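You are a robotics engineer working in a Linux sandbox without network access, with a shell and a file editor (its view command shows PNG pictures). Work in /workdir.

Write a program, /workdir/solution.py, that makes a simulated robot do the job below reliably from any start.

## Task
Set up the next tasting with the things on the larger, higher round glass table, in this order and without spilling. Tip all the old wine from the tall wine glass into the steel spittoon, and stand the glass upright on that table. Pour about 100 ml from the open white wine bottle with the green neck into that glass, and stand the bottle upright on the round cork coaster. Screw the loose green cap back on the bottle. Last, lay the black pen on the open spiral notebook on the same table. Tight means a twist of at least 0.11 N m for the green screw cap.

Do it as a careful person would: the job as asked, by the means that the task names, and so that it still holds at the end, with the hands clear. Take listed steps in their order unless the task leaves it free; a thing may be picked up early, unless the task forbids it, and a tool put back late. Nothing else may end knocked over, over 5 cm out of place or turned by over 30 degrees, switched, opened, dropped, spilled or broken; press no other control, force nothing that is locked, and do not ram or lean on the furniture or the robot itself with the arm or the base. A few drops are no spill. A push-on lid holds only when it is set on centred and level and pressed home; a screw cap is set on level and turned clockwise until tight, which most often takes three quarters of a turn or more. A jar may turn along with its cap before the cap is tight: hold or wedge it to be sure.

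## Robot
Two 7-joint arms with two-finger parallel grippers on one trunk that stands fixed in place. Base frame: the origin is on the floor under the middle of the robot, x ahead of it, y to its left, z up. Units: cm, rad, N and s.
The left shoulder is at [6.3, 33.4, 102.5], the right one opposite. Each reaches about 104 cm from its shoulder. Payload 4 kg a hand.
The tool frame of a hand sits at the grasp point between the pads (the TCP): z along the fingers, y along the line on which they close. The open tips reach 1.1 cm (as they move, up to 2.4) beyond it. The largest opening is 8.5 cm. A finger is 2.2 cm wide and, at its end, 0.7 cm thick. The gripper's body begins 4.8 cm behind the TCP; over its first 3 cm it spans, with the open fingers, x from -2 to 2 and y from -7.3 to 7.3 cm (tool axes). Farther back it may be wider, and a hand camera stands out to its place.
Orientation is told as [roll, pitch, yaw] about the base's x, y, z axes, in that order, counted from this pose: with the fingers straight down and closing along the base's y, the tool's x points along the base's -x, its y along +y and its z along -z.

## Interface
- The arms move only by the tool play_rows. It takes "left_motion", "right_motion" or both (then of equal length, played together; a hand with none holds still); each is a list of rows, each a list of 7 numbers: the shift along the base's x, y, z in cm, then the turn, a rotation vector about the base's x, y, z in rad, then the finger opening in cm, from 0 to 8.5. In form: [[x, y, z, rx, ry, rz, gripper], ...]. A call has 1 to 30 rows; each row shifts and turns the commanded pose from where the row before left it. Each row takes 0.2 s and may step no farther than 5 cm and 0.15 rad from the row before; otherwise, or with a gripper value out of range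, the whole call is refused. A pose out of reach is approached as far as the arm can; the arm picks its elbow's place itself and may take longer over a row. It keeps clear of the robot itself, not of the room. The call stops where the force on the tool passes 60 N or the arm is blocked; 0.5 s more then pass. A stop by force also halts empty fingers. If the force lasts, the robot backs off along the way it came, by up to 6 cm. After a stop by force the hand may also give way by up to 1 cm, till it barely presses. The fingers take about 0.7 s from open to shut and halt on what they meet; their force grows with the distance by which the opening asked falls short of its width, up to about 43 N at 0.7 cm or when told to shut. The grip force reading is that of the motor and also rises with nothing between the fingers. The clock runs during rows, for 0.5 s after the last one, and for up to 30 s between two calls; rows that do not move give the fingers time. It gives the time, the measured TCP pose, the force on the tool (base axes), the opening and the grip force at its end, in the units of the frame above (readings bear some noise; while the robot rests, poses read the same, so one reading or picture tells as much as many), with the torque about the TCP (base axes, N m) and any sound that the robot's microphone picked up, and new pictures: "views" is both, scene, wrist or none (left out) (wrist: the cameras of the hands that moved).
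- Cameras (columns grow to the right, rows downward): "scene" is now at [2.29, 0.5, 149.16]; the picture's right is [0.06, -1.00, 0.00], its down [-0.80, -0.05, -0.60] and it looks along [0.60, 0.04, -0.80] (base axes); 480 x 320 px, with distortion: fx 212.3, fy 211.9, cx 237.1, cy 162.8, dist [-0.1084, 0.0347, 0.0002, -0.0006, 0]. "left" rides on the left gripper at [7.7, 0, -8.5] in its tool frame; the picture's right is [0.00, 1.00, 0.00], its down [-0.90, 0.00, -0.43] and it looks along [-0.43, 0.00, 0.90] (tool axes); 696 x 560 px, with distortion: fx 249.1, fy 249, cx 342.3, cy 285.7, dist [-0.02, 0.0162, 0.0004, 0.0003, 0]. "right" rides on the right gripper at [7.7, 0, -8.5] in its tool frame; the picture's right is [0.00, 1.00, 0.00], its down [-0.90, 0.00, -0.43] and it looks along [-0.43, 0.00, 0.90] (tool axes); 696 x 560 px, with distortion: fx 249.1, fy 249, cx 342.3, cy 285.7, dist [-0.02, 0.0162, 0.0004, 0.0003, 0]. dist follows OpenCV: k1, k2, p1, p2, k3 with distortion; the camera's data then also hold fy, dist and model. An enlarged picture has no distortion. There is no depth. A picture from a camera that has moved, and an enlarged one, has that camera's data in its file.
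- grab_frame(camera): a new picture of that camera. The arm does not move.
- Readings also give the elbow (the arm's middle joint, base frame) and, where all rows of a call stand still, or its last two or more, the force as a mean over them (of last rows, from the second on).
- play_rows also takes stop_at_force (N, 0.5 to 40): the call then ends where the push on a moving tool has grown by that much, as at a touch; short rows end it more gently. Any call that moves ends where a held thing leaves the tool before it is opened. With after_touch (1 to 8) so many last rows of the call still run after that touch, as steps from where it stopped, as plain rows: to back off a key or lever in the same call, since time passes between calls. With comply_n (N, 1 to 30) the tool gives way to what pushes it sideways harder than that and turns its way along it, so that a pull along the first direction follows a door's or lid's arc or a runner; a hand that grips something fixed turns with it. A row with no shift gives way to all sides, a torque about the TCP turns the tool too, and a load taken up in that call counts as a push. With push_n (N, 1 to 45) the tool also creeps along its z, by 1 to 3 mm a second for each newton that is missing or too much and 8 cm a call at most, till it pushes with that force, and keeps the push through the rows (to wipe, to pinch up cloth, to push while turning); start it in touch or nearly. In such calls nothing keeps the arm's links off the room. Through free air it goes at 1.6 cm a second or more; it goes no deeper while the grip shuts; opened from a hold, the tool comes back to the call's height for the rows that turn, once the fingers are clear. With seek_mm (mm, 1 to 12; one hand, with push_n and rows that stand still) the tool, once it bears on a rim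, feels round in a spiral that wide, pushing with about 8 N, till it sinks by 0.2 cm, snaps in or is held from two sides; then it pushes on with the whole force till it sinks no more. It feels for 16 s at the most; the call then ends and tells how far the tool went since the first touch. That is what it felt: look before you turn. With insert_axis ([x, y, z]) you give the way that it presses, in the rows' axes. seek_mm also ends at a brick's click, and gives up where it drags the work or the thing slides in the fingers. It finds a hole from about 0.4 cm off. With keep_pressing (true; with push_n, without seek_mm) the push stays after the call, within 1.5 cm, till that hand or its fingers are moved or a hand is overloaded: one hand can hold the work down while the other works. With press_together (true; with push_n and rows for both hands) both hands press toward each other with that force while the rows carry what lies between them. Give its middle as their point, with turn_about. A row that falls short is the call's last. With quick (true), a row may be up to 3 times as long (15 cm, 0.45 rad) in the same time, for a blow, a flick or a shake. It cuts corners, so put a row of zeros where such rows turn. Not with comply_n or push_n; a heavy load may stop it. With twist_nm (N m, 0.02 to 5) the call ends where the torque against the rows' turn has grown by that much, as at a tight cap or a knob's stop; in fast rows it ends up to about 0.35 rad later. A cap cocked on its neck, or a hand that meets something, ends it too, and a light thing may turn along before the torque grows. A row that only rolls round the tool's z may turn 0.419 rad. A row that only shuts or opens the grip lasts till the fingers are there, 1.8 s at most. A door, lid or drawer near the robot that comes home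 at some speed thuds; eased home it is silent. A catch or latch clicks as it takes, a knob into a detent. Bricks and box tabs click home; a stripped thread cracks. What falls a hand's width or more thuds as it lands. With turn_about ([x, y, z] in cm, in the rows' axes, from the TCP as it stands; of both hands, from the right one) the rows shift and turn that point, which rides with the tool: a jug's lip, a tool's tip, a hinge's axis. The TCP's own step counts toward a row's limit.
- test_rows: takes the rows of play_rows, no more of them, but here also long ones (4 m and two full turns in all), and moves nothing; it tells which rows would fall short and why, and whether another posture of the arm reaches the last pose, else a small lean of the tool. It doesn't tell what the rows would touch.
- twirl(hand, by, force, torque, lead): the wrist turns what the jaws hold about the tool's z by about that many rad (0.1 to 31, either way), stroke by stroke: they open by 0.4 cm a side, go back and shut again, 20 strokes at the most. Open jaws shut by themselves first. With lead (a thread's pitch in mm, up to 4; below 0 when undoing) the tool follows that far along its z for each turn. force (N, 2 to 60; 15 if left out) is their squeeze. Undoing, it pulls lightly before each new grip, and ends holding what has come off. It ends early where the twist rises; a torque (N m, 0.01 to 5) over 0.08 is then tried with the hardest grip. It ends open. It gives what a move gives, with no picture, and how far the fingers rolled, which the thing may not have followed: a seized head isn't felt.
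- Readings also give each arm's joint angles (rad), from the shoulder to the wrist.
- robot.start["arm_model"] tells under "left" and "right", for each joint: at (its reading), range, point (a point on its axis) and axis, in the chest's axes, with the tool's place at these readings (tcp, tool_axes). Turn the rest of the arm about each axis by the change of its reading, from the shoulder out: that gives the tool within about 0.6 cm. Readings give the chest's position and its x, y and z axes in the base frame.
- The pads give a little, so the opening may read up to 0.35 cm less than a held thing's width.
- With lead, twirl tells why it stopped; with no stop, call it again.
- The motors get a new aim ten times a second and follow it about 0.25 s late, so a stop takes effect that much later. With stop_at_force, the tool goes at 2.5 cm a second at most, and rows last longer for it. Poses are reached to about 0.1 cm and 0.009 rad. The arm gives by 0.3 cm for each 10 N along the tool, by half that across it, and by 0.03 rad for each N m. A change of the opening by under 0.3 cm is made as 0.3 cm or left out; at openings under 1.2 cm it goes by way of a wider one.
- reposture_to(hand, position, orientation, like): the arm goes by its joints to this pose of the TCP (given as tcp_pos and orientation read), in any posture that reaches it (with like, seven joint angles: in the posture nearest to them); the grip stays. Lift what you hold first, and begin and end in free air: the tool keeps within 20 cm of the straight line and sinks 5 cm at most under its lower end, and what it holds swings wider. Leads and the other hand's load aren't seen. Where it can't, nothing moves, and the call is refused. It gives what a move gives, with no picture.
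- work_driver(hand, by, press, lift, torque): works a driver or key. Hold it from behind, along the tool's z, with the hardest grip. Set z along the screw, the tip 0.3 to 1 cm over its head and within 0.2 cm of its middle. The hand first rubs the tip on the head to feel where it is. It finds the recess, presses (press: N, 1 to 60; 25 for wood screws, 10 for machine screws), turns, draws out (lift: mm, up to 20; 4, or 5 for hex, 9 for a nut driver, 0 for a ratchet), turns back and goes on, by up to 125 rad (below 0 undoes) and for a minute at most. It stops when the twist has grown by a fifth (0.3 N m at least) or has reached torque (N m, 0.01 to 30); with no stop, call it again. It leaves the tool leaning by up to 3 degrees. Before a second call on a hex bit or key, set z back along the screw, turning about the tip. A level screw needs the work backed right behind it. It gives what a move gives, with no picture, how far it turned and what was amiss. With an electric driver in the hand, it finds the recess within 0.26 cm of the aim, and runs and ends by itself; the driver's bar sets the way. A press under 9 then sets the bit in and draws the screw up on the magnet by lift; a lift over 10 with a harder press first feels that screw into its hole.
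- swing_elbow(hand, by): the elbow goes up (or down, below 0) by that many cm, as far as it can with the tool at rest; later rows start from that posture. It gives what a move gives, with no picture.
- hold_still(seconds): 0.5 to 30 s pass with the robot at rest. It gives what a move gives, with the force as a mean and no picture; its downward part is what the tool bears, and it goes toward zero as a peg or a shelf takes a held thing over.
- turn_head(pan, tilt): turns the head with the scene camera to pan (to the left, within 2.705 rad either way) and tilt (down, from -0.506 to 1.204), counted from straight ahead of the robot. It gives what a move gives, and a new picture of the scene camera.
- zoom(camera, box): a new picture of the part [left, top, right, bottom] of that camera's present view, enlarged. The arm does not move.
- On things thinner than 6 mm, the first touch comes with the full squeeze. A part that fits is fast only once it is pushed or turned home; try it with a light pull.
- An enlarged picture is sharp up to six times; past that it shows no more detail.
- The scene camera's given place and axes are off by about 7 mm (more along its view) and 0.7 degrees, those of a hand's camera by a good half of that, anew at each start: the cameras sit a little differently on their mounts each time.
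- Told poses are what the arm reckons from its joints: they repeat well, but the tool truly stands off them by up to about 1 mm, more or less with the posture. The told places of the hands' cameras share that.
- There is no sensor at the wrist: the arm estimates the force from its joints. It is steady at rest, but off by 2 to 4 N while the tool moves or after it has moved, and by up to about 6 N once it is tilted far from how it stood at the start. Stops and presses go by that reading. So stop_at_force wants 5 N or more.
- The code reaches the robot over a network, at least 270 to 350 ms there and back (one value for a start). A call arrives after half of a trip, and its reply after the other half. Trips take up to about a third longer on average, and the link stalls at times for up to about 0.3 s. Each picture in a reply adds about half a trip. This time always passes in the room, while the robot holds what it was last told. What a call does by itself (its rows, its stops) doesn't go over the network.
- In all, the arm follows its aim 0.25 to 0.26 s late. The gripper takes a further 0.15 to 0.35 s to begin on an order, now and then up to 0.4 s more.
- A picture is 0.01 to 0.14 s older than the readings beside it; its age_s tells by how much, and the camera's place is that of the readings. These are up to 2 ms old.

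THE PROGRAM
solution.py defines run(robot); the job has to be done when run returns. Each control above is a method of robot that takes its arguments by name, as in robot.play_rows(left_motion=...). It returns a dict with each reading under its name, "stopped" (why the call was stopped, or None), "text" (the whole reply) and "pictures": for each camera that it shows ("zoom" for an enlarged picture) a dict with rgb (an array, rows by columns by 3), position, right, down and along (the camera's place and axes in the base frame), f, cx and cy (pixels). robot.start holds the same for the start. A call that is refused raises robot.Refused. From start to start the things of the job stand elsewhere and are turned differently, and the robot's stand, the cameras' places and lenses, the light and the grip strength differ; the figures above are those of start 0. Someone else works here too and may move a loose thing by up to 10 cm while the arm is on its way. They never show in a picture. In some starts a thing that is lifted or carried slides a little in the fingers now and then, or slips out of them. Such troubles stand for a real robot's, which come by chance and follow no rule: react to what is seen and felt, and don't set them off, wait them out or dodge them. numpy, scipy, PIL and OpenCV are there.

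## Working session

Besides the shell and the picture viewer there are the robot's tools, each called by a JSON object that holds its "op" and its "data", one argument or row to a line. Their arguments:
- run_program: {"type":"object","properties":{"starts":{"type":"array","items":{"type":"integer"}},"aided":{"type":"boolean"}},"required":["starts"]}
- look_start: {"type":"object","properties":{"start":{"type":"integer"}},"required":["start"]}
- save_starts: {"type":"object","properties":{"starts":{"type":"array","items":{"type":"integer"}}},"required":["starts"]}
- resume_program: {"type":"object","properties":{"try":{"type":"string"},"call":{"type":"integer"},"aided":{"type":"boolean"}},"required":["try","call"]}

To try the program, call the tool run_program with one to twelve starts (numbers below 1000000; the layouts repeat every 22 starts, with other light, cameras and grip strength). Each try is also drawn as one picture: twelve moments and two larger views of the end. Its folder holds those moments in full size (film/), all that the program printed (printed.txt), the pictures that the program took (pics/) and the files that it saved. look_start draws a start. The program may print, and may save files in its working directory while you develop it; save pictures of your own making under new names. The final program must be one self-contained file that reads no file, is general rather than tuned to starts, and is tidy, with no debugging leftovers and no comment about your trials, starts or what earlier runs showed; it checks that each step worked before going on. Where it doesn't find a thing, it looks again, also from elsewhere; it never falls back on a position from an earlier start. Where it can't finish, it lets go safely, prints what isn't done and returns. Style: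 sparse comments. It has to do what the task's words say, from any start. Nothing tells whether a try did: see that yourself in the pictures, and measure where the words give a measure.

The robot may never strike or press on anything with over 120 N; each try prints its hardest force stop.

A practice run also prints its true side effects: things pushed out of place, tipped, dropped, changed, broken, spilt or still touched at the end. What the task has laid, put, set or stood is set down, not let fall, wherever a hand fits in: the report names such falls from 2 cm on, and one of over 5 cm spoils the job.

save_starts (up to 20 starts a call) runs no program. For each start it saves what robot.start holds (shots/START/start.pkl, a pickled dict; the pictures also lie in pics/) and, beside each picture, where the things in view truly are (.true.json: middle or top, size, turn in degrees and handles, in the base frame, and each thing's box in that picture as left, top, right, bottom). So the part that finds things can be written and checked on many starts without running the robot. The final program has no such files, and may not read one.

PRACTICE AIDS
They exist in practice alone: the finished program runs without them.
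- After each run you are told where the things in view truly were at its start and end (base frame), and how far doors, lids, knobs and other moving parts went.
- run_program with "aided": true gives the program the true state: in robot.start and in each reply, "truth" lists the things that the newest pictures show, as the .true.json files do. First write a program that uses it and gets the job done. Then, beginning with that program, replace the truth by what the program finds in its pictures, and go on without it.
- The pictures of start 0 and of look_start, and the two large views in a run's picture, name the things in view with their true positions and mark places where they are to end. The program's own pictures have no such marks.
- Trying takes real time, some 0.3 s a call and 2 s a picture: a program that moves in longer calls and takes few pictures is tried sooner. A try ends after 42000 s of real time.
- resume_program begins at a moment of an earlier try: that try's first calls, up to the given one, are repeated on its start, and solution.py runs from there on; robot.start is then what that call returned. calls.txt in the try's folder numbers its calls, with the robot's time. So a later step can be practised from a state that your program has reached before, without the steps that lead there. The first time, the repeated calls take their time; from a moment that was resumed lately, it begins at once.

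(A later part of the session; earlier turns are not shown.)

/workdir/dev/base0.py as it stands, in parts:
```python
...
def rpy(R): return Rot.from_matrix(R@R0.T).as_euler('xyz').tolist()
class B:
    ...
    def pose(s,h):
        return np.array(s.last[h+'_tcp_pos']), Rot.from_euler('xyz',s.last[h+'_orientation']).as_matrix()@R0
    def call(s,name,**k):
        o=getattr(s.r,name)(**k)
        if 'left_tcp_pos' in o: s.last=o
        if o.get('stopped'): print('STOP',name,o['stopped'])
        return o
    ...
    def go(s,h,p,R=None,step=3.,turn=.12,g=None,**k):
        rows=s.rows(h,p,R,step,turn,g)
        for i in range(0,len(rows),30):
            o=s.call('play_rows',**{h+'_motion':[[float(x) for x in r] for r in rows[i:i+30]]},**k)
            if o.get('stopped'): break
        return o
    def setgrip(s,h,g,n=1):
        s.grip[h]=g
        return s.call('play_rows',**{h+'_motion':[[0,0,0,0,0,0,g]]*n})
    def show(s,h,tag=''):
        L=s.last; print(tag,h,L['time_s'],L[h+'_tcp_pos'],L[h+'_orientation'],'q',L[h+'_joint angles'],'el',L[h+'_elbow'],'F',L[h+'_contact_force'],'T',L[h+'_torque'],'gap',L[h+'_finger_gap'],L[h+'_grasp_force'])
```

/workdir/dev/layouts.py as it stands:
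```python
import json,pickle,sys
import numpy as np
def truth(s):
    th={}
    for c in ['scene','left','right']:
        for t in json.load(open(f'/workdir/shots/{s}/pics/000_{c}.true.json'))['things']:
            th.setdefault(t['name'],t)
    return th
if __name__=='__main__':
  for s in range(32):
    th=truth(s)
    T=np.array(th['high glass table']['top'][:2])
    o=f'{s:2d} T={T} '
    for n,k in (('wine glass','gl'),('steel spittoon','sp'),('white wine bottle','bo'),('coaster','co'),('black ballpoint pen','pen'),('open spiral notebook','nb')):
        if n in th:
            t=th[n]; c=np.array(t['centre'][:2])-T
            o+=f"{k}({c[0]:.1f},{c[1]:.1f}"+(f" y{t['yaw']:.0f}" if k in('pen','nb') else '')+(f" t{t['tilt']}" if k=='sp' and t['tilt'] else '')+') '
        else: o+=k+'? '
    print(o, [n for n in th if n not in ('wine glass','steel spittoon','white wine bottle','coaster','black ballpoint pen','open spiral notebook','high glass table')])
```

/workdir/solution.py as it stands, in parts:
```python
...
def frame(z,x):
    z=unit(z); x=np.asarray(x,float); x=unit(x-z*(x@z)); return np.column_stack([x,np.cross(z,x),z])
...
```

View /workdir/dev/v/a.png

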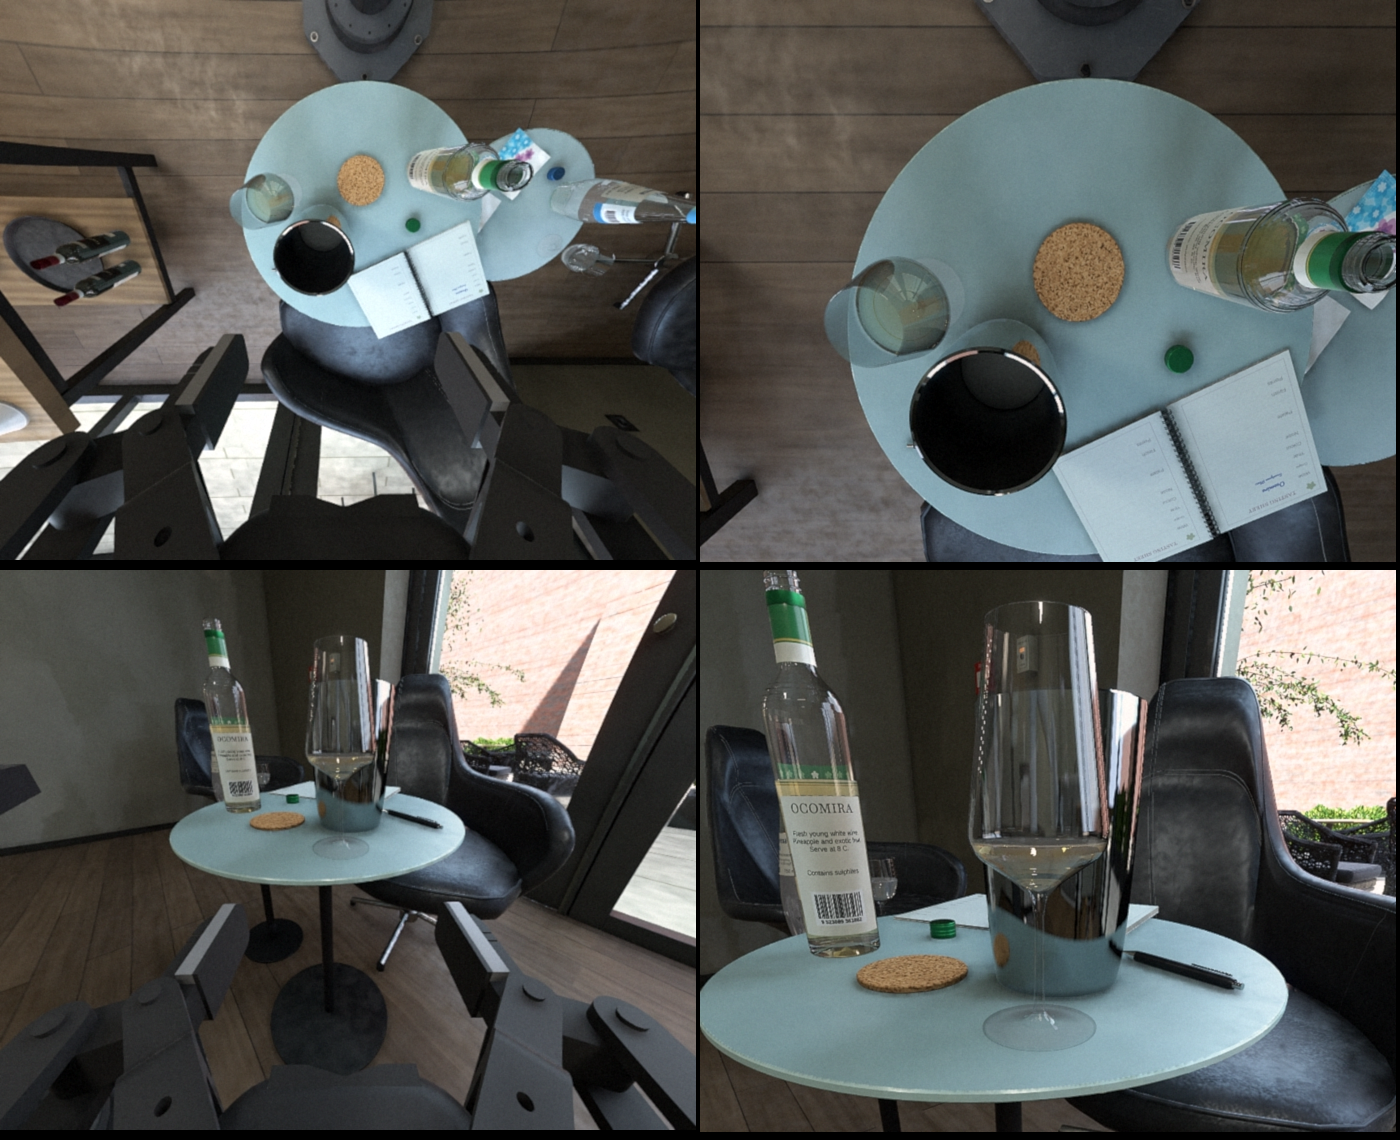

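```bash
cd /workdir
cat > dev/kin.py <<'E'
import numpy as np
from scipy.spatial.transform import Rotation as Rot
class Kin:
    def __init__(s,m,chest):
        s.at=np.array(m['at']); s.lim=np.array(m['range']); s.pt=np.array(m['point'])+chest
        s.ax=np.array(m['axis']); s.ax/=np.linalg.norm(s.ax,axis=1)[:,None]
        s.tcp=np.array(m['tcp'])+chest; s.R=Rot.from_matrix(np.array(m['tool_axes']).T).as_matrix()
        s.K=np.array([np.cross(np.eye(3),a) for a in s.ax]); s.K2=s.K@s.K
    def fk(s,q):
        q=np.atleast_2d(q); n=len(q); R=np.tile(np.eye(3),(n,1,1)); t=np.zeros((n,3)); P=np.empty((n,7,3)); A=np.empty((n,7,3))
        for i in range(7):
            P[:,i]=R@s.pt[i]+t; A[:,i]=R@s.ax[i]
            d=(q[:,i]-s.at[i])[:,None,None]
            R=R@(np.eye(3)+np.sin(d)*s.K[i]+(1-np.cos(d))*s.K2[i])
            t=P[:,i]-R@s.pt[i]
        return R@s.tcp+t,R@s.R,P,A
    def step(s,q,p,R,W=np.ones(7),bias=None):
        p0,R0,P,A=s.fk(q)
        J=np.concatenate([np.cross(A,p0[:,None]-P)/100,A],2).transpose(0,2,1)
        e=np.concatenate([(p-p0)/100,Rot.from_matrix(R@R0.transpose(0,2,1)).as_rotvec()],1)
        JW=J*W
        M=JW@J.transpose(0,2,1)+1e-5*np.eye(6)
        if bias is None: bias=np.zeros_like(q)
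        e=e-(J@bias[:,:,None])[...,0]
        dq=(JW.transpose(0,2,1)@np.linalg.solve(M,e[:,:,None]))[...,0]+bias
        dq*=np.minimum(1,.3/np.abs(dq).max(1,keepdims=True).clip(1e-9))
        return np.clip(q+dq,s.lim[:,0],s.lim[:,1])
    def solve_many(s,p,R,n=300,seed=0):
        rng=np.random.default_rng(seed); q=rng.uniform(s.lim[:,0],s.lim[:,1],(n,7))*.8
        for _ in range(40): q=s.step(q,np.asarray(p,float),R)
        p0,R0,P,A=s.fk(q)
        ok=(np.linalg.norm(p0-p,axis=1)<.2)&(np.linalg.norm(R0-R,axis=(1,2))<.02)
        return q[ok],P[ok]
E
cat > dev/cam.py <<'E'
import numpy as np, cv2, json
def load(path):
    c=json.load(open(path[:-4]+'.json')); c={k:(np.array(v) if isinstance(v,list) else v) for k,v in c.items()}
    c['rgb']=cv2.imread(path)[:,:,::-1].copy(); return c
def axes(c): return np.array([c['right'],c['down'],c['along']])
def proj(c,P):
    X=(np.asarray(P,float)-c['position'])@axes(c).T
    x,y=X[...,0]/X[...,2],X[...,1]/X[...,2]
    if 'dist' in c:
        k1,k2,p1,p2,k3=c['dist']; r=x*x+y*y; g=1+k1*r+k2*r*r
        x,y=x*g+2*p1*x*y+p2*(r+2*x*x),y*g+p1*(r+2*y*y)+2*p2*x*y
    return np.stack([c['f']*x+c['cx'],c.get('fy',c['f'])*y+c['cy']],-1)
def ray(c,uv):
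    uv=np.asarray(uv,float); K=np.array([[c['f'],0,c['cx']],[0,c.get('fy',c['f']),c['cy']],[0,0,1]])
    n=cv2.undistortPoints(uv.reshape(-1,1,2),K,np.array(c.get('dist',np.zeros(5)),float)).reshape(uv.shape)
    d=np.concatenate([n,np.ones(n.shape[:-1]+(1,))],-1)@axes(c); return d/np.linalg.norm(d,axis=-1,keepdims=True)
def onz(c,uv,z):
    d=ray(c,uv); return c['position']+d*((z-c['position'][2])/d[...,2:])
def tri(obs):
    A=np.zeros((3,3)); b=np.zeros(3)
    for c,uv in obs:
        d=ray(c,uv); M=np.eye(3)-np.outer(d,d); A+=M; b+=M@c['position']
    return np.linalg.solve(A,b)
E
cd dev; python3 -c "
import pickle,numpy as np
np.set_printoptions(precision=2,suppress=True,linewidth=150)
from kin import *; from base0 import frame,R0
import cam
s=pickle.load(open('../shots/0/start.pkl','rb'))
K={h:Kin(s['arm_model'][h],np.array(s['chest position'])) for h in ('left','right')}
print(K['right'].fk(np.array([-1.742, 1.864, -0.848, 1.716, -0.14, 0.894, 2.424]))[:2])
q=np.array([s['right_joint angles']]); p0=np.array(s['right_tcp_pos'])
for t in np.linspace(0,1,40): q=K['right'].step(q,p0+t*(np.array([59.15,-9.97,115.71])-p0),R0)
print(q)
for h,p,R in (('right',[57,-22,72],frame([.6,.8,0],[0,0,1])),('left',[52.7,7.4,79],frame([.6,-.8,0],[0,0,1]))):
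    q,P=K[h].solve_many(p,R)
    i=np.argsort(-P[:,3,2])
    i=[k for k in i if q[k,1]>0 and abs(q[k,0])<2.2]
    for k in i[::max(1,len(i)//12)]: print(h,q[k],P[k,3])
c=cam.load('../runs/004_start0/pics/004_right.png'); r=cam.load('../shots/0/pics/000_right.png'); l=cam.load('../shots/0/pics/000_left.png'); sd=cam.load('../runs/004_start0/pics/012_right.png')
print('bluecap',cam.tri([(c,[555,174]),(r,[536,267]),(l,[457,260])]))
print('water top',cam.tri([(r,[655,341]),(l,[535,334])]))
print('shelf corner',cam.onz(r,[182,104],74),cam.onz(l,[568,80],74))
print('desk',cam.tri([(c,[156,160]),(r,[186,218])]))
"

```

```text
(array([[ 42.04, -41.93,  72.97]]), array([[[-0. ,  0.8,  0.6],
        [-0. , -0.6,  0.8],
        [ 1. ,  0. ,  0. ]]]))
[[ 0.41  0.8   0.    0.28 -0.    2.04  2.74]]
right [-0.39  1.57  0.02  1.79  1.33 -1.64  0.21] [ 44.69 -49.53 102.69]
right [-0.44  1.57 -0.04  1.79  1.36 -1.58  0.22] [ 43.84 -51.39 102.63]
right [-0.25  1.57  0.18  1.8  -1.93  1.82 -2.99] [ 46.65 -43.87 102.22]
right [-0.18  1.59  0.26  1.8   1.16 -1.91  0.11] [ 47.28 -41.11 101.64]
right [-0.13  1.6   0.31  1.8  -2.03  1.97 -3.05] [ 47.61 -39.1  101.08]
right [-0.69  1.62 -0.33  1.79  1.54 -1.24  0.26] [ 38.18 -60.03 100.5 ]
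right [-0.07  1.62  0.38  1.8   1.05 -2.04  0.04] [ 47.87 -36.6  100.22]
right [-0.07  1.62  0.38  1.8   1.05 -2.04  0.04] [ 47.87 -36.6  100.22]
right [-0.72  1.64 -0.36  1.78  1.57 -1.19  0.26] [ 37.26 -61.04  99.99]
right [-0.79  1.67 -0.45  1.78  1.62 -1.09  0.26] [ 35.15 -63.09  98.67]
right [-1.04  1.86 -0.77  1.77  1.93 -0.68  0.16] [ 25.8  -68.33  91.07]
right [-1.1   1.92 -0.84  1.78 -1.1   0.58 -3.05] [ 23.35 -68.75  88.66]
right [-1.28  2.17 -1.12  1.77 -0.16  0.32  2.46] [ 15.22 -66.75  79.1 ]
left [ 0.03  1.46  0.    2.14 -2.19  1.85 -2.78] [ 47.8   32.25 107.32]
left [ 0.14  1.46  0.12  2.14  0.88 -1.96  0.26] [ 47.48  27.65 107.09]
left [ 0.21  1.47  0.19  2.14  0.83 -2.03  0.2 ] [ 47.06  24.84 106.69]
left [ 0.22  1.47  0.2   2.14  0.82 -2.04  0.19] [ 47.    24.49 106.63]
left [ 0.22  1.47  0.2   2.14  0.82 -2.04  0.19] [ 47.    24.48 106.63]
left [ 0.22  1.47  0.2   2.14  0.82 -2.04  0.19] [ 46.99  24.47 106.63]
left [ 0.22  1.47  0.21  2.14  0.82 -2.04  0.18] [ 46.98  24.42 106.62]
left [-0.25  1.51 -0.29  2.13  1.07 -1.53  0.56] [ 46.54  43.93 105.37]
left [-0.36  1.55 -0.41  2.12  1.1  -1.38  0.64] [ 45.14  48.44 103.52]
left [-0.59  1.7  -0.66  2.12  1.14 -1.06  0.8 ] [40.47 56.67 97.62]
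left [-0.72  1.82 -0.81  2.12 -2.01  0.84 -2.2 ] [36.22 60.53 92.41]
left [-0.84  1.97 -0.95  2.11  1.07 -0.63  1.1 ] [31.61 62.51 86.79]
left [-0.9   2.06 -1.03  2.11  0.98 -0.5   1.25] [28.67 62.83 83.25]
left [-0.98  2.2  -1.14  2.11  0.72 -0.34  1.61] [24.4  62.08 78.21]
bluecap [53.72 43.38 56.52]
water top [60.1  49.9  84.31]
shelf corner [ 16.52 -43.5   74.  ] [15.83 47.51 74.  ]
desk [ 48.65 -92.16   2.4 ]
```

```bash
cd /workdir; cat >> dev/base0.py <<'E'
import warnings; warnings.simplefilter('ignore')
import sys; sys.path.insert(0,'/workdir/dev')
import cam
from kin import Kin
def side(yaw,pitch=0.):
    a,p=np.radians([yaw,pitch]); return frame([np.cos(a)*np.cos(p),np.sin(a)*np.cos(p),-np.sin(p)],[0,0,1])
def camof(b,h):
    p,R=b.pose(h); c=dict(b.r.start['pictures'][h]); c.pop('rgb')
    p0=np.array(b.r.start[h+'_tcp_pos']); Ra=Rot.from_euler('xyz',b.r.start[h+'_orientation']).as_matrix()@R0
    M=R@Ra.T
    c['position']=p+M@(c['position']-p0)
    for k in('right','down','along'): c[k]=M@c[k]
    return c
def zoomat(b,h,P,r):
    c=camof(b,h) if h!='scene' else b.scene
    u=cam.proj(c,P); d=np.linalg.norm(np.asarray(P)-c['position']); w=c['f']*r/d
    W,H=(696,560) if h!='scene' else (480,320)
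    box=[max(0,u[0]-w*W/H),max(0,u[1]-w),min(W,u[0]+w*W/H),min(H,u[1]+w)]
    return b.call('zoom',camera=h,box=[int(x) for x in box])['pictures']['zoom']
def things(o): return {t['name']:t for t in o['truth']}
E
cat > dev/e2.py <<'E'
def run(robot):
    b=B(robot); th=things(robot.start); b.scene=robot.start['pictures']['scene']
    G=np.array(th['wine glass']['centre']); S=np.array(th['steel spittoon']['centre']); Bo=np.array(th['white wine bottle']['centre'])
    log=[]
    def rec(h,tag): 
        b.show(h,tag); log.append((h,tag,b.last[h+'_joint angles'],b.pose(h)))
    R=side(50); u=R[:,2]
    b.go('right',[38,-40,110]); rec('right','a')
    p=G-u*14; p[2]=100
    b.call('reposture_to',hand='right',position=p.tolist(),orientation=rpy(R),like=[-0.44,1.0,-0.04,1.79,1.36,-1.58,0.22]); rec('right','rep')
    p[2]=72; b.go('right',p,R); rec('right','down')
    b.call('grab_frame',camera='right')
    zoomat(b,'right',G,13); zoomat(b,'right',G+[0,0,-2],5); zoomat(b,'right',G+[0,0,-9],5); zoomat(b,'right',G+[0,0,9],5)
    RL=side(-45); pl=Bo-RL[:,2]*22; pl[2]=105
    b.go('left',[34,25,112]); rec('left','a')
    b.call('reposture_to',hand='left',position=pl.tolist(),orientation=rpy(RL),like=[-0.25,1.0,-0.29,2.13,1.07,-1.53,0.56]); rec('left','rep')
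    pl[2]=82; b.go('left',pl,RL); rec('left','down')
    b.call('grab_frame',camera='left')
    zoomat(b,'left',Bo,18); zoomat(b,'left',Bo+[0,0,12],6); zoomat(b,'left',Bo+[0,0,2],6); zoomat(b,'left',Bo+[0,0,-10],7)
    p=G.copy(); p[2]=71.5
    b.go('right',p,R,step=1.5); rec('right','in')
    b.setgrip('right',0); rec('right','closed')
    b.call('grab_frame',camera='right')
    b.go('right',p+[0,0,3],R,step=.7); rec('right','lift')
    o=b.call('hold_still',seconds=1); rec('right','still')
    left=np.cross([0,0,1],u)
    p=S+left*11; p[2]=88
    b.go('right',np.r_[G[:2],91],R,step=1.5); rec('right','up')
    b.go('right',np.r_[p[:2],91],R,step=1.5); rec('right','over')
    lip=np.array([17.4,3.2])
    for ang in (30,50,60,70,80,90,100,110,120,135):
        a=np.radians(ang); Rt=Rot.from_rotvec(u*a).as_matrix()
        off=Rt@(np.array([0,0,17.4])-left*3.2)
        L=S+left*1.5; L[2]=max(90.,  93+off[2]) if ang<75 else 90+max(0,(90-ang)*.3)
        b.go('right',L-off,Rt@R,step=1.5,turn=.06); rec('right','tilt%d'%ang)
        o=b.call('hold_still',seconds=1); 
        o=b.call('grab_frame',camera='right') if ang in (60,90,120) else None
        if ang>=70: o=zoomat(b,'left',L+[0,0,2],12); print([t for t in o.get('truth',[]) if 'glass' in t['name']])
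    print(b.call('grab_frame',camera='scene')['truth'])
    pickle.dump(log,open('log.pkl','wb'))
E
cat dev/base0.py dev/e2.py > solution.py
```

```text
(no output)
```

{"op": "run_program", "data": {
  "starts": [0],
  "aided": true
}}

```text
start 0: the program crashed; ended at 23 s after 10 calls; force stops 0; side effects: none; picture: runs/005_start0/film.png
truly, at the start (base frame, cm): wine glass middle [57.0, -22.0, 77.4], turned -90.0 degrees; steel spittoon middle [65.0, -14.0, 76.4], turned -90.0 degrees; high glass table top [65.0, -5.0, 66.0], turned -90.0 degrees; white wine bottle middle [52.7, 7.4, 81.7], turned 166.0 degrees; coaster middle [54.8, -5.5, 66.3], turned -167.0 degrees; open spiral notebook middle [82.9, 3.2, 66.6], turned -63.0 degrees
truly, at the end (base frame, cm): wine glass middle [57.0, -22.0, 77.4], turned -90.0 degrees; steel spittoon middle [65.0, -14.0, 76.4], turned -90.0 degrees; high glass table top [65.0, -5.0, 66.0], turned -90.0 degrees; white wine bottle middle [52.7, 7.4, 81.7], turned 166.0 degrees; coaster middle [54.8, -5.5, 66.3], turned -167.0 degrees; black ballpoint pen middle [74.8, -19.7, 66.6], turned 1.0 degrees; open spiral notebook middle [82.9, 3.2, 66.6], turned -63.0 degrees; green screw cap middle [64.0, 6.5, 66.9], turned -90.0 degrees; high glass table middle [65.0, -5.0, 33.0], turned -90.0 degrees
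a right 3.9 [37.97, -39.93, 109.96] [0.002, 0.002, 0.0] q [1.567, -0.307, 1.45, 1.677, 0.304, 1.506, 2.998] el [7.09, -45.11, 142.81] F [0.6, 1.7, 1.2] T [-0.28, 0.19, -0.01] gap 8.51 0.0
rep right 14.0 [47.98, -32.7, 100.0] [2.807, 1.569, 0.538] q [-0.869, 0.82, -0.072, 2.274, 1.696, -1.529, -0.054] el [25.4, -56.8, 131.2] F [2.1, -0.8, 1.6] T [0.1, -0.06, 0.68] gap 8.51 0.1
down right 17.1 [47.97, -32.71, 71.97] [2.55, 1.571, 0.283] q [-0.853, 1.59, -0.038, 1.871, 1.709, -1.489, 0.311] el [33.3, -65.1, 101.71] F [-0.3, 0.2, 2.4] T [0.04, 0.06, 0.43] gap 8.51 0.1
a left 22.1 [33.98, 25.06, 111.93] [-0.003, 0.0, 0.0] q [0.393, -0.059, 0.115, 1.681, 0.003, 1.518, 2.864] el [3.99, 34.4, 144.51] F [1.3, 0.4, -1.6] T [0.07, 0.08, 0.11] gap 8.51 0.1
Traceback (most recent call last):
  File "solution.py", line 70, in run
    b.call('reposture_to',hand='left',position=pl.tolist(),orientation=rpy(RL),like=[-0.25,1.0,-0.29,2.13,1.07,-1.53,0.56]); rec('left','rep')
    ~~~~~~^^^^^^^^^^^^^^^^^^^^^^^^^^^^^^^^^^^^^^^^^^^^^^^^^^^^^^^^^^^^^^^^^^^^^^^^^^^^^^^^^^^^^^^^^^^^^^^^^^^^^^^^^^^^^^^^^
  File "solution.py", line 14, in call
    o=getattr(s.r,name)(**k)
Refused: it found no way there; nothing moved
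```

```bash
cd /workdir; sed -i 's/RL=side(-45); pl=Bo-RL\[:,2\]\*22; pl\[2\]=105/RL=side(-65); pl=Bo-RL[:,2]*20; pl[2]=100/' dev/e2.py; cat dev/base0.py dev/e2.py > solution.py; cat > dev/mont.py <<'E'
import sys,cv2,numpy as np,glob
# usage: mont.py out cols width files...
out,cols,w=sys.argv[1],int(sys.argv[2]),int(sys.argv[3]); ims=[]
for f in sys.argv[4:]:
    i=cv2.imread(f); h=int(w*.81); s=min(w/i.shape[1],h/i.shape[0]); i=cv2.resize(i,None,fx=s,fy=s,interpolation=cv2.INTER_AREA if s<1 else cv2.INTER_CUBIC)
    o=np.zeros((h,w,3),np.uint8); o[:min(h,i.shape[0]),:min(w,i.shape[1])]=i[:h,:w]; cv2.putText(o,f.split('/')[-1][:-4],(4,16),0,.5,(0,255,255),1); ims.append(o)
while len(ims)%cols: ims.append(np.zeros_like(ims[0]))
cv2.imwrite(out,np.vstack([np.hstack(ims[i:i+cols]) for i in range(0,len(ims),cols)]))
E
```

```text
(no output)
```

{"op": "run_program", "data": {
  "starts": [0],
  "aided": true
}}

```text
start 0: the program ran to its end; ended at 98 s after 54 calls; force stops 0; side effects: wine glass tipped; wine glass is still touched; picture: runs/006_start0/film.png
truly, at the start (base frame, cm): wine glass middle [57.0, -22.0, 77.4], turned -90.0 degrees; steel spittoon middle [65.0, -14.0, 76.4], turned -90.0 degrees; high glass table top [65.0, -5.0, 66.0], turned -90.0 degrees; white wine bottle middle [52.7, 7.4, 81.7], turned 166.0 degrees; coaster middle [54.8, -5.5, 66.3], turned -167.0 degrees; open spiral notebook middle [82.9, 3.2, 66.6], turned -63.0 degrees
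truly, at the end (base frame, cm): wine glass middle [59.3, -9.2, 100.5], turned -160.0 degrees; steel spittoon middle [67.0, -11.8, 76.4], turned -104.0 degrees; high glass table top [65.0, -5.0, 66.0], turned -90.0 degrees; white wine bottle middle [52.7, 7.4, 81.7], turned 166.0 degrees; coaster middle [54.8, -5.5, 66.3], turned -167.0 degrees; black ballpoint pen middle [74.8, -19.7, 66.6], turned 1.0 degrees; open spiral notebook middle [82.9, 3.2, 66.6], turned -63.0 degrees; blue printed paper napkin middle [51.9, 32.2, 57.4], its own corners [[44.1, 30.7, 57.5], [53.8, 24.6, 57.2], [59.7, 33.7, 57.7], [50.1, 39.9, 57.8]], 100% lying open; mineral water bottle middle [59.1, 47.2, 71.6], turned -92.0 degrees; stained paper napkin middle [62.3, 23.7, 57.3], its own corners [[54.7, 21.5, 58.0], [64.6, 16.1, 57.3], [69.9, 26.0, 57.6], [59.9, 31.3, 57.2]], 100% lying open; green screw cap middle [64.0, 6.5, 66.9], turned -90.0 degrees; open spiral notebook cover middle [75.9, 17.3, 66.2], turned to 0.0 degrees (shut 180.0, open 0.0); water goblet middle [71.9, 48.0, 64.2], turned -90.0 degrees
truly, parts that move: open spiral notebook cover turns from 180 (shut) to 0 (open) degrees: 0 at the start, 0 to 0 on the way, 0 at the end
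, -0.527, 2.445] q [-0.627, 1.414, -1.325, 2.382, 0.3, -0.902, -0.89] el [39.02, -58.11, 109.69] F [-0.9, 0.3, -0.5] T [0.21, -0.02, 0.31] gap 0.59 41.7
[]
tilt135 right 94.8 [56.17, -6.57, 104.57] [-1.569, -0.78, 2.444] q [-0.726, 1.408, -1.461, 2.307, 0.175, -0.716, -1.07] el [36.3, -61.29, 109.89] F [-1.6, -0.5, -1.5] T [0.29, -0.13, 0.31] gap 0.59 41.3
[]
[{'name': 'wine glass', 'centre': [59.3, -9.2, 100.5], 'size': [8.6, 8.4, 22.9], 'yaw': -160.0, 'tilt': 135, 'foot_top_z': [88.1, 112.8]}, {'name': 'steel spittoon', 'centre': [67.0, -11.8, 76.4], 'size': [12.7, 12.7, 20.8], 'yaw': -104.0, 'tilt': 0, 'foot_top_z': [66.0, 86.8]}, {'name': 'high glass table', 'top': [65.0, -5.0, 66.0], 'size': [38.3, 38.3], 'yaw': -90.0}, {'name': 'white wine bottle', 'centre': [52.7, 7.4, 81.7], 'size': [7.2, 7.2, 31.4], 'yaw': 166.0, 'tilt': 0, 'foot_top_z': [66.0, 97.4]}, {'name': 'coaster', 'centre': [54.8, -5.5, 66.3], 'size': [10.0, 10.0, 0.6], 'yaw': -167.0, 'tilt': 0, 'foot_top_z': [66.0, 66.6]}, {'name': 'black ballpoint pen', 'centre': [74.8, -19.7, 66.6], 'size': [1.2, 14.0, 1.4], 'yaw': 1.0, 'tilt': 23, 'foot_top_z': [65.8, 67.5]}, {'name': 'open spiral notebook', 'centre': [82.9, 3.2, 66.6], 'size': [16.2, 21.2, 1.3], 'yaw': -63.0, 'tilt': 0, 'foot_top_z': [66.0, 67.3]}, {'name': 'blue printed paper napkin', 'centre': [51.9, 32.2, 57.4], 'corners': [[59.7, 33.7, 57.7], [50.1, 39.9, 57.8], [44.1, 30.7, 57.5], [53.8, 24.6, 57.2]], 'top_z': 58.1, 'own_corners': [[44.1, 30.7, 57.5], [53.8, 24.6, 57.2], [59.7, 33.7, 57.7], [50.1, 39.9, 57.8]], 'lies_open': 1.0}, {'name': 'mineral water bottle', 'centre': [59.1, 47.2, 71.6], 'size': [9.1, 9.1, 29.0], 'yaw': -92.0, 'tilt': 0, 'foot_top_z': [57.1, 86.1]}, {'name': 'stained paper napkin', 'centre': [62.3, 23.7, 57.3], 'corners': [[69.9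, 26.0, 57.6], [59.9, 31.3, 57.2], [54.7, 21.5, 58.0], [64.6, 16.1, 57.3]], 'top_z': 58.0, 'own_corners': [[54.7, 21.5, 58.0], [64.6, 16.1, 57.3], [69.9, 26.0, 57.6], [59.9, 31.3, 57.2]], 'lies_open': 1.0}, {'name': 'green screw cap', 'centre': [64.0, 6.5, 66.9], 'size': [3.2, 3.1, 1.8], 'yaw': -90.0, 'tilt': 0, 'foot_top_z': [66.0, 67.8]}, {'name': 'open spiral notebook cover', 'centre': [75.9, 17.3, 66.2], 'handles': [[72.6, 23.8, 66.2]], 'moves': 'turns', 'axis': [0.89, 0.45, 0.0], 'pivot': [79.5, 10.1, 66.7], 'now': 0.0, 'shut_open': [180.0, 0.0]}, {'name': 'water goblet', 'centre': [71.9, 48.0, 64.2], 'size': [6.9, 6.8, 14.2], 'yaw': -90.0, 'tilt': 0, 'foot_top_z': [57.1, 71.3]}]
```

```bash
cd /workdir/runs/006_start0; cut -c1-260 printed.txt | head -40; ls pics | grep png | tr '\n' ' '; python3 ../../dev/mont.py /workdir/dev/v/a.png 3 600 $(ls pics/*_zoom.png | head -8) $(ls pics/*_left.png | tail -1)
```

```text
a right 3.9 [37.97, -39.93, 109.96] [0.002, 0.002, 0.0] q [1.567, -0.307, 1.45, 1.677, 0.304, 1.506, 2.998] el [7.09, -45.11, 142.81] F [0.6, 1.7, 1.2] T [-0.28, 0.19, -0.01] gap 8.51 0.0
rep right 14.0 [47.98, -32.7, 100.0] [2.807, 1.569, 0.538] q [-0.869, 0.82, -0.072, 2.274, 1.696, -1.529, -0.054] el [25.4, -56.8, 131.2] F [2.1, -0.8, 1.6] T [0.1, -0.06, 0.68] gap 8.51 0.1
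down right 17.1 [47.97, -32.71, 71.97] [2.55, 1.571, 0.283] q [-0.853, 1.59, -0.038, 1.871, 1.709, -1.489, 0.311] el [33.3, -65.1, 101.71] F [-0.3, 0.2, 2.4] T [0.04, 0.06, 0.43] gap 8.51 0.1
a left 22.1 [33.95, 25.05, 112.02] [-0.003, 0.0, 0.0] q [0.393, -0.059, 0.115, 1.677, 0.003, 1.522, 2.862] el [3.99, 34.4, 144.51] F [1.0, 0.3, -1.7] T [0.15, 0.06, 0.22] gap 8.51 0.1
rep left 32.8 [44.24, 25.5, 100.04] [-1.677, 1.571, 0.33] q [-0.728, 0.815, -0.054, 2.264, 1.829, -1.55, -0.068] el [28.48, 53.8, 131.31] F [-5.8, -0.8, -1.0] T [-0.11, -0.46, 0.94] gap 8.51 0.1
down left 35.1 [44.24, 25.48, 81.9] [-2.339, 1.566, -0.333] q [-0.712, 1.342, -0.028, 2.07, 1.826, -1.477, 0.257] el [36.69, 60.18, 112.1] F [-4.9, -2.1, 0.1] T [-0.05, -0.26, 0.89] gap 8.51 0.1
in right 40.8 [57.03, -21.93, 71.5] [1.232, 1.571, -1.039] q [-0.625, 1.627, -0.262, 1.819, 1.431, -1.342, 0.332] el [39.8, -58.0, 100.3] F [-1.6, -2.6, 0.0] T [0.26, -0.18, 0.42] gap 8.51 0.1
closed right 43.2 [57.04, -22.01, 71.55] [0.998, 1.571, -1.274] q [-0.625, 1.625, -0.26, 1.82, 1.431, -1.342, 0.332] el [39.8, -58.0, 100.3] F [-1.2, -2.5, 0.0] T [0.21, -0.18, 0.45] gap 0.59 42.2
lift right 45.8 [56.96, -22.01, 74.49] [0.815, 1.571, -1.457] q [-0.625, 1.555, -0.265, 1.89, 1.412, -1.342, 0.335] el [39.81, -58.1, 103.29] F [-1.2, -0.1, -2.6] T [0.24, -0.18, 0.18] gap 0.59 41.5
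still right 47.6 [56.95, -22.0, 74.45] [0.97, 1.571, -1.302] q [-0.625, 1.557, -0.264, 1.89, 1.412, -1.344, 0.335] el [39.8, -58.1, 103.18] F [-1.2, -0.1, -2.7] T [0.24, -0.2, 0.17] gap 0.59 41.2
up right 51.0 [56.94, -22.0, 91.0] [0.557, 1.571, -1.714] q [-0.667, 1.138, -0.361, 2.166, 1.328, -1.279, 0.204] el [35.6, -56.99, 120.31] F [-0.7, -0.8, -2.4] T [0.35, -0.35, 0.32] gap 0.59 41.8
over right 54.2 [56.64, -6.97, 91.01] [1.625, 1.571, -0.643] q [-0.328, 1.208, -0.515, 2.241, 0.881, -1.328, 0.489] el [42.91, -46.3, 117.68] F [-0.1, -1.5, -1.7] T [0.25, -0.15, 0.45] gap 0.59 41.7
tilt30 right 56.9 [55.0, -5.54, 93.02] [-1.578, 1.048, 2.438] q [-0.393, 1.241, -0.684, 2.304, 0.798, -1.253, 0.117] el [42.41, -48.78, 116.49] F [0.8, -2.3, -1.0] T [0.23, -0.05, 0.66] gap 0.59 42.2
tilt50 right 61.0 [52.06, -3.12, 92.99] [-1.569, 0.693, 2.447] q [-0.372, 1.337, -0.794, 2.377, 0.689, -1.286, -0.037] el [43.8, -48.5, 112.7] F [-0.6, -0.5, 0.1] T [0.06, 0.1, 0.42] gap 0.59 41.5
tilt60 right 64.4 [51.04, -2.37, 93.03] [-1.574, 0.524, 2.44] q [-0.37, 1.391, -0.845, 2.4, 0.656, -1.3, -0.113] el [44.3, -48.61, 110.41] F [2.5, -1.5, -0.4] T [0.28, 0.07, 0.81] gap 0.59 41.5
tilt70 right 68.4 [50.53, -1.82, 92.96] [-1.571, 0.351, 2.442] q [-0.377, 1.44, -0.897, 2.41, 0.621, -1.29, -0.211] el [44.4, -49.0, 108.49] F [0.6, -0.5, -0.3] T [0.32, -0.01, 0.58] gap 0.59 41.8
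[]
tilt80 right 72.4 [50.29, -1.7, 93.11] [-1.567, 0.176, 2.447] q [-0.405, 1.475, -0.949, 2.416, 0.597, -1.25, -0.326] el [44.1, -50.21, 107.02] F [-1.5, -0.4, -1.3] T [0.24, 0.06, 0.17] gap 0.59 41.7
[]
tilt90 right 76.8 [50.61, -1.89, 93.17] [-1.576, -0.003, 2.445] q [-0.442, 1.525, -0.998, 2.405, 0.59, -1.201, -0.445] el [43.6, -51.71, 104.9] F [-1.0, 0.2, -1.0] T [0.2, 0.06, 0.29] gap 0.59 42.5
[]
tilt100 right 81.6 [51.12, -2.42, 96.19] [-1.571, -0.173, 2.444] q [-0.485, 1.471, -1.103, 2.424, 0.483, -1.138, -0.592] el [42.61, -53.29, 107.2] F [-0.5, -0.9, -0.4] T [0.16, -0.04, 0.44] gap 0.59 41.8
[]
tilt110 right 85.6 [52.11, -3.33, 99.01] [-1.571, -0.351, 2.442] q [-0.55, 1.436, -1.215, 2.417, 0.387, -1.038, -0.742] el [41.0, -55.59, 108.69] F [-1.0, 0.3, -0.6] T [0.24, -0.09, 0.14] gap 0.59 41.6
[]
tilt120 right 89.7 [53.55, -4.45, 101.5] [-1.569, -0.527, 2.445] q [-0.627, 1.414, -1.325, 2.382, 0.3, -0.902, -0.89] el [39.02, -58.11, 109.69] F [-0.9, 0.3, -0.5] T [0.21, -0.02, 0.31] gap 0.59 41.7
[]
tilt135 right 94.8 [56.17, -6.57, 104.57] [-1.569, -0.78, 2.444] q [-0.726, 1.408, -1.461, 2.307, 0.175, -0.716, -1.07] el [36.3, -61.29, 109.89] F [-1.6, -0.5, -1.5] T [0.29, -0.13, 0.31] gap 0.59 41.3
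[]
[{'name': 'wine glass', 'centre': [59.3, -9.2, 100.5], 'size': [8.6, 8.4, 22.9], 'yaw': -160.0, 'tilt': 135, 'foot_top_z': [88.1, 112.8]}, {'name': 'steel spittoon', 'centre': [67.0, -11.8, 76.4], 'size': [12.7, 12.7, 20.8], 'yaw': -104.0, 'tilt': 0, 'foot_top
000_left.png 000_right.png 000_scene.png 005_right.png 006_zoom.png 007_zoom.png 008_zoom.png 010_zoom.png 015_left.png 016_zoom.png 017_zoom.png 018_zoom.png 019_zoom.png 023_right.png 038_right.png 041_zoom.png 045_zoom.png 049_right.png 050_zoom.png 053_zoom.png 057_zoom.png 061_right.png 062_zoom.png 066_zoom.png 067_scene.png 
```

View /workdir/dev/v/a.png

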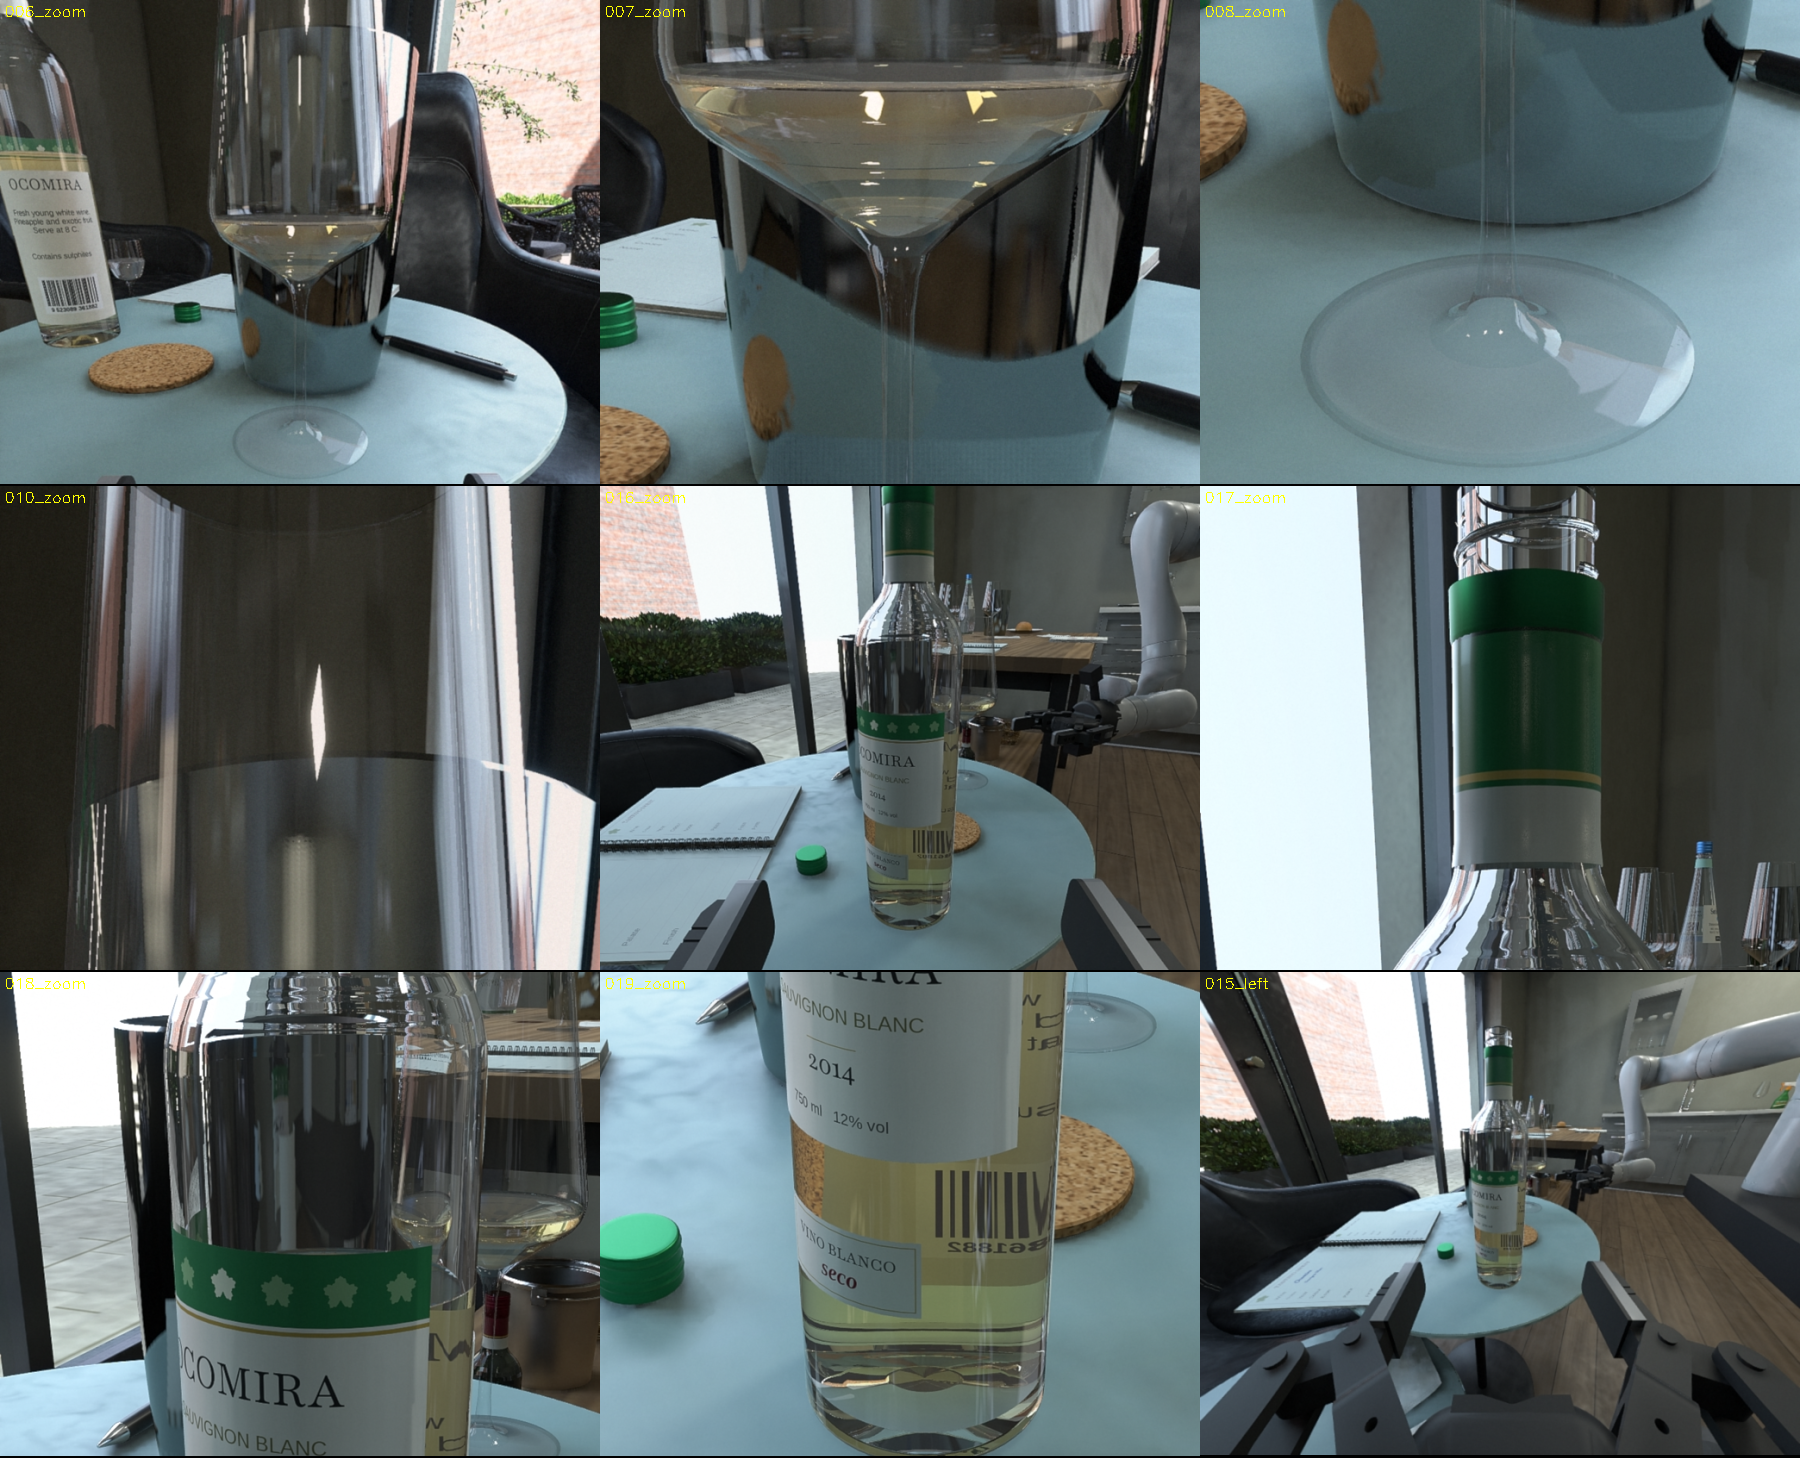

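```bash
cd /workdir/runs/006_start0; python3 ../../dev/mont.py /workdir/dev/v/a.png 4 400 pics/023_right.png pics/038_right.png pics/041_zoom.png pics/045_zoom.png pics/049_right.png pics/050_zoom.png pics/053_zoom.png pics/057_zoom.png pics/061_right.png pics/062_zoom.png pics/066_zoom.png pics/067_scene.png; ls film
```

```text
00_0s.png
01_14s.png
02_33s.png
03_41s.png
04_48s.png
05_61s.png
06_66s.png
07_79s.png
08_84s.png
09_90s.png
10_98s.png
11_98s.png
```

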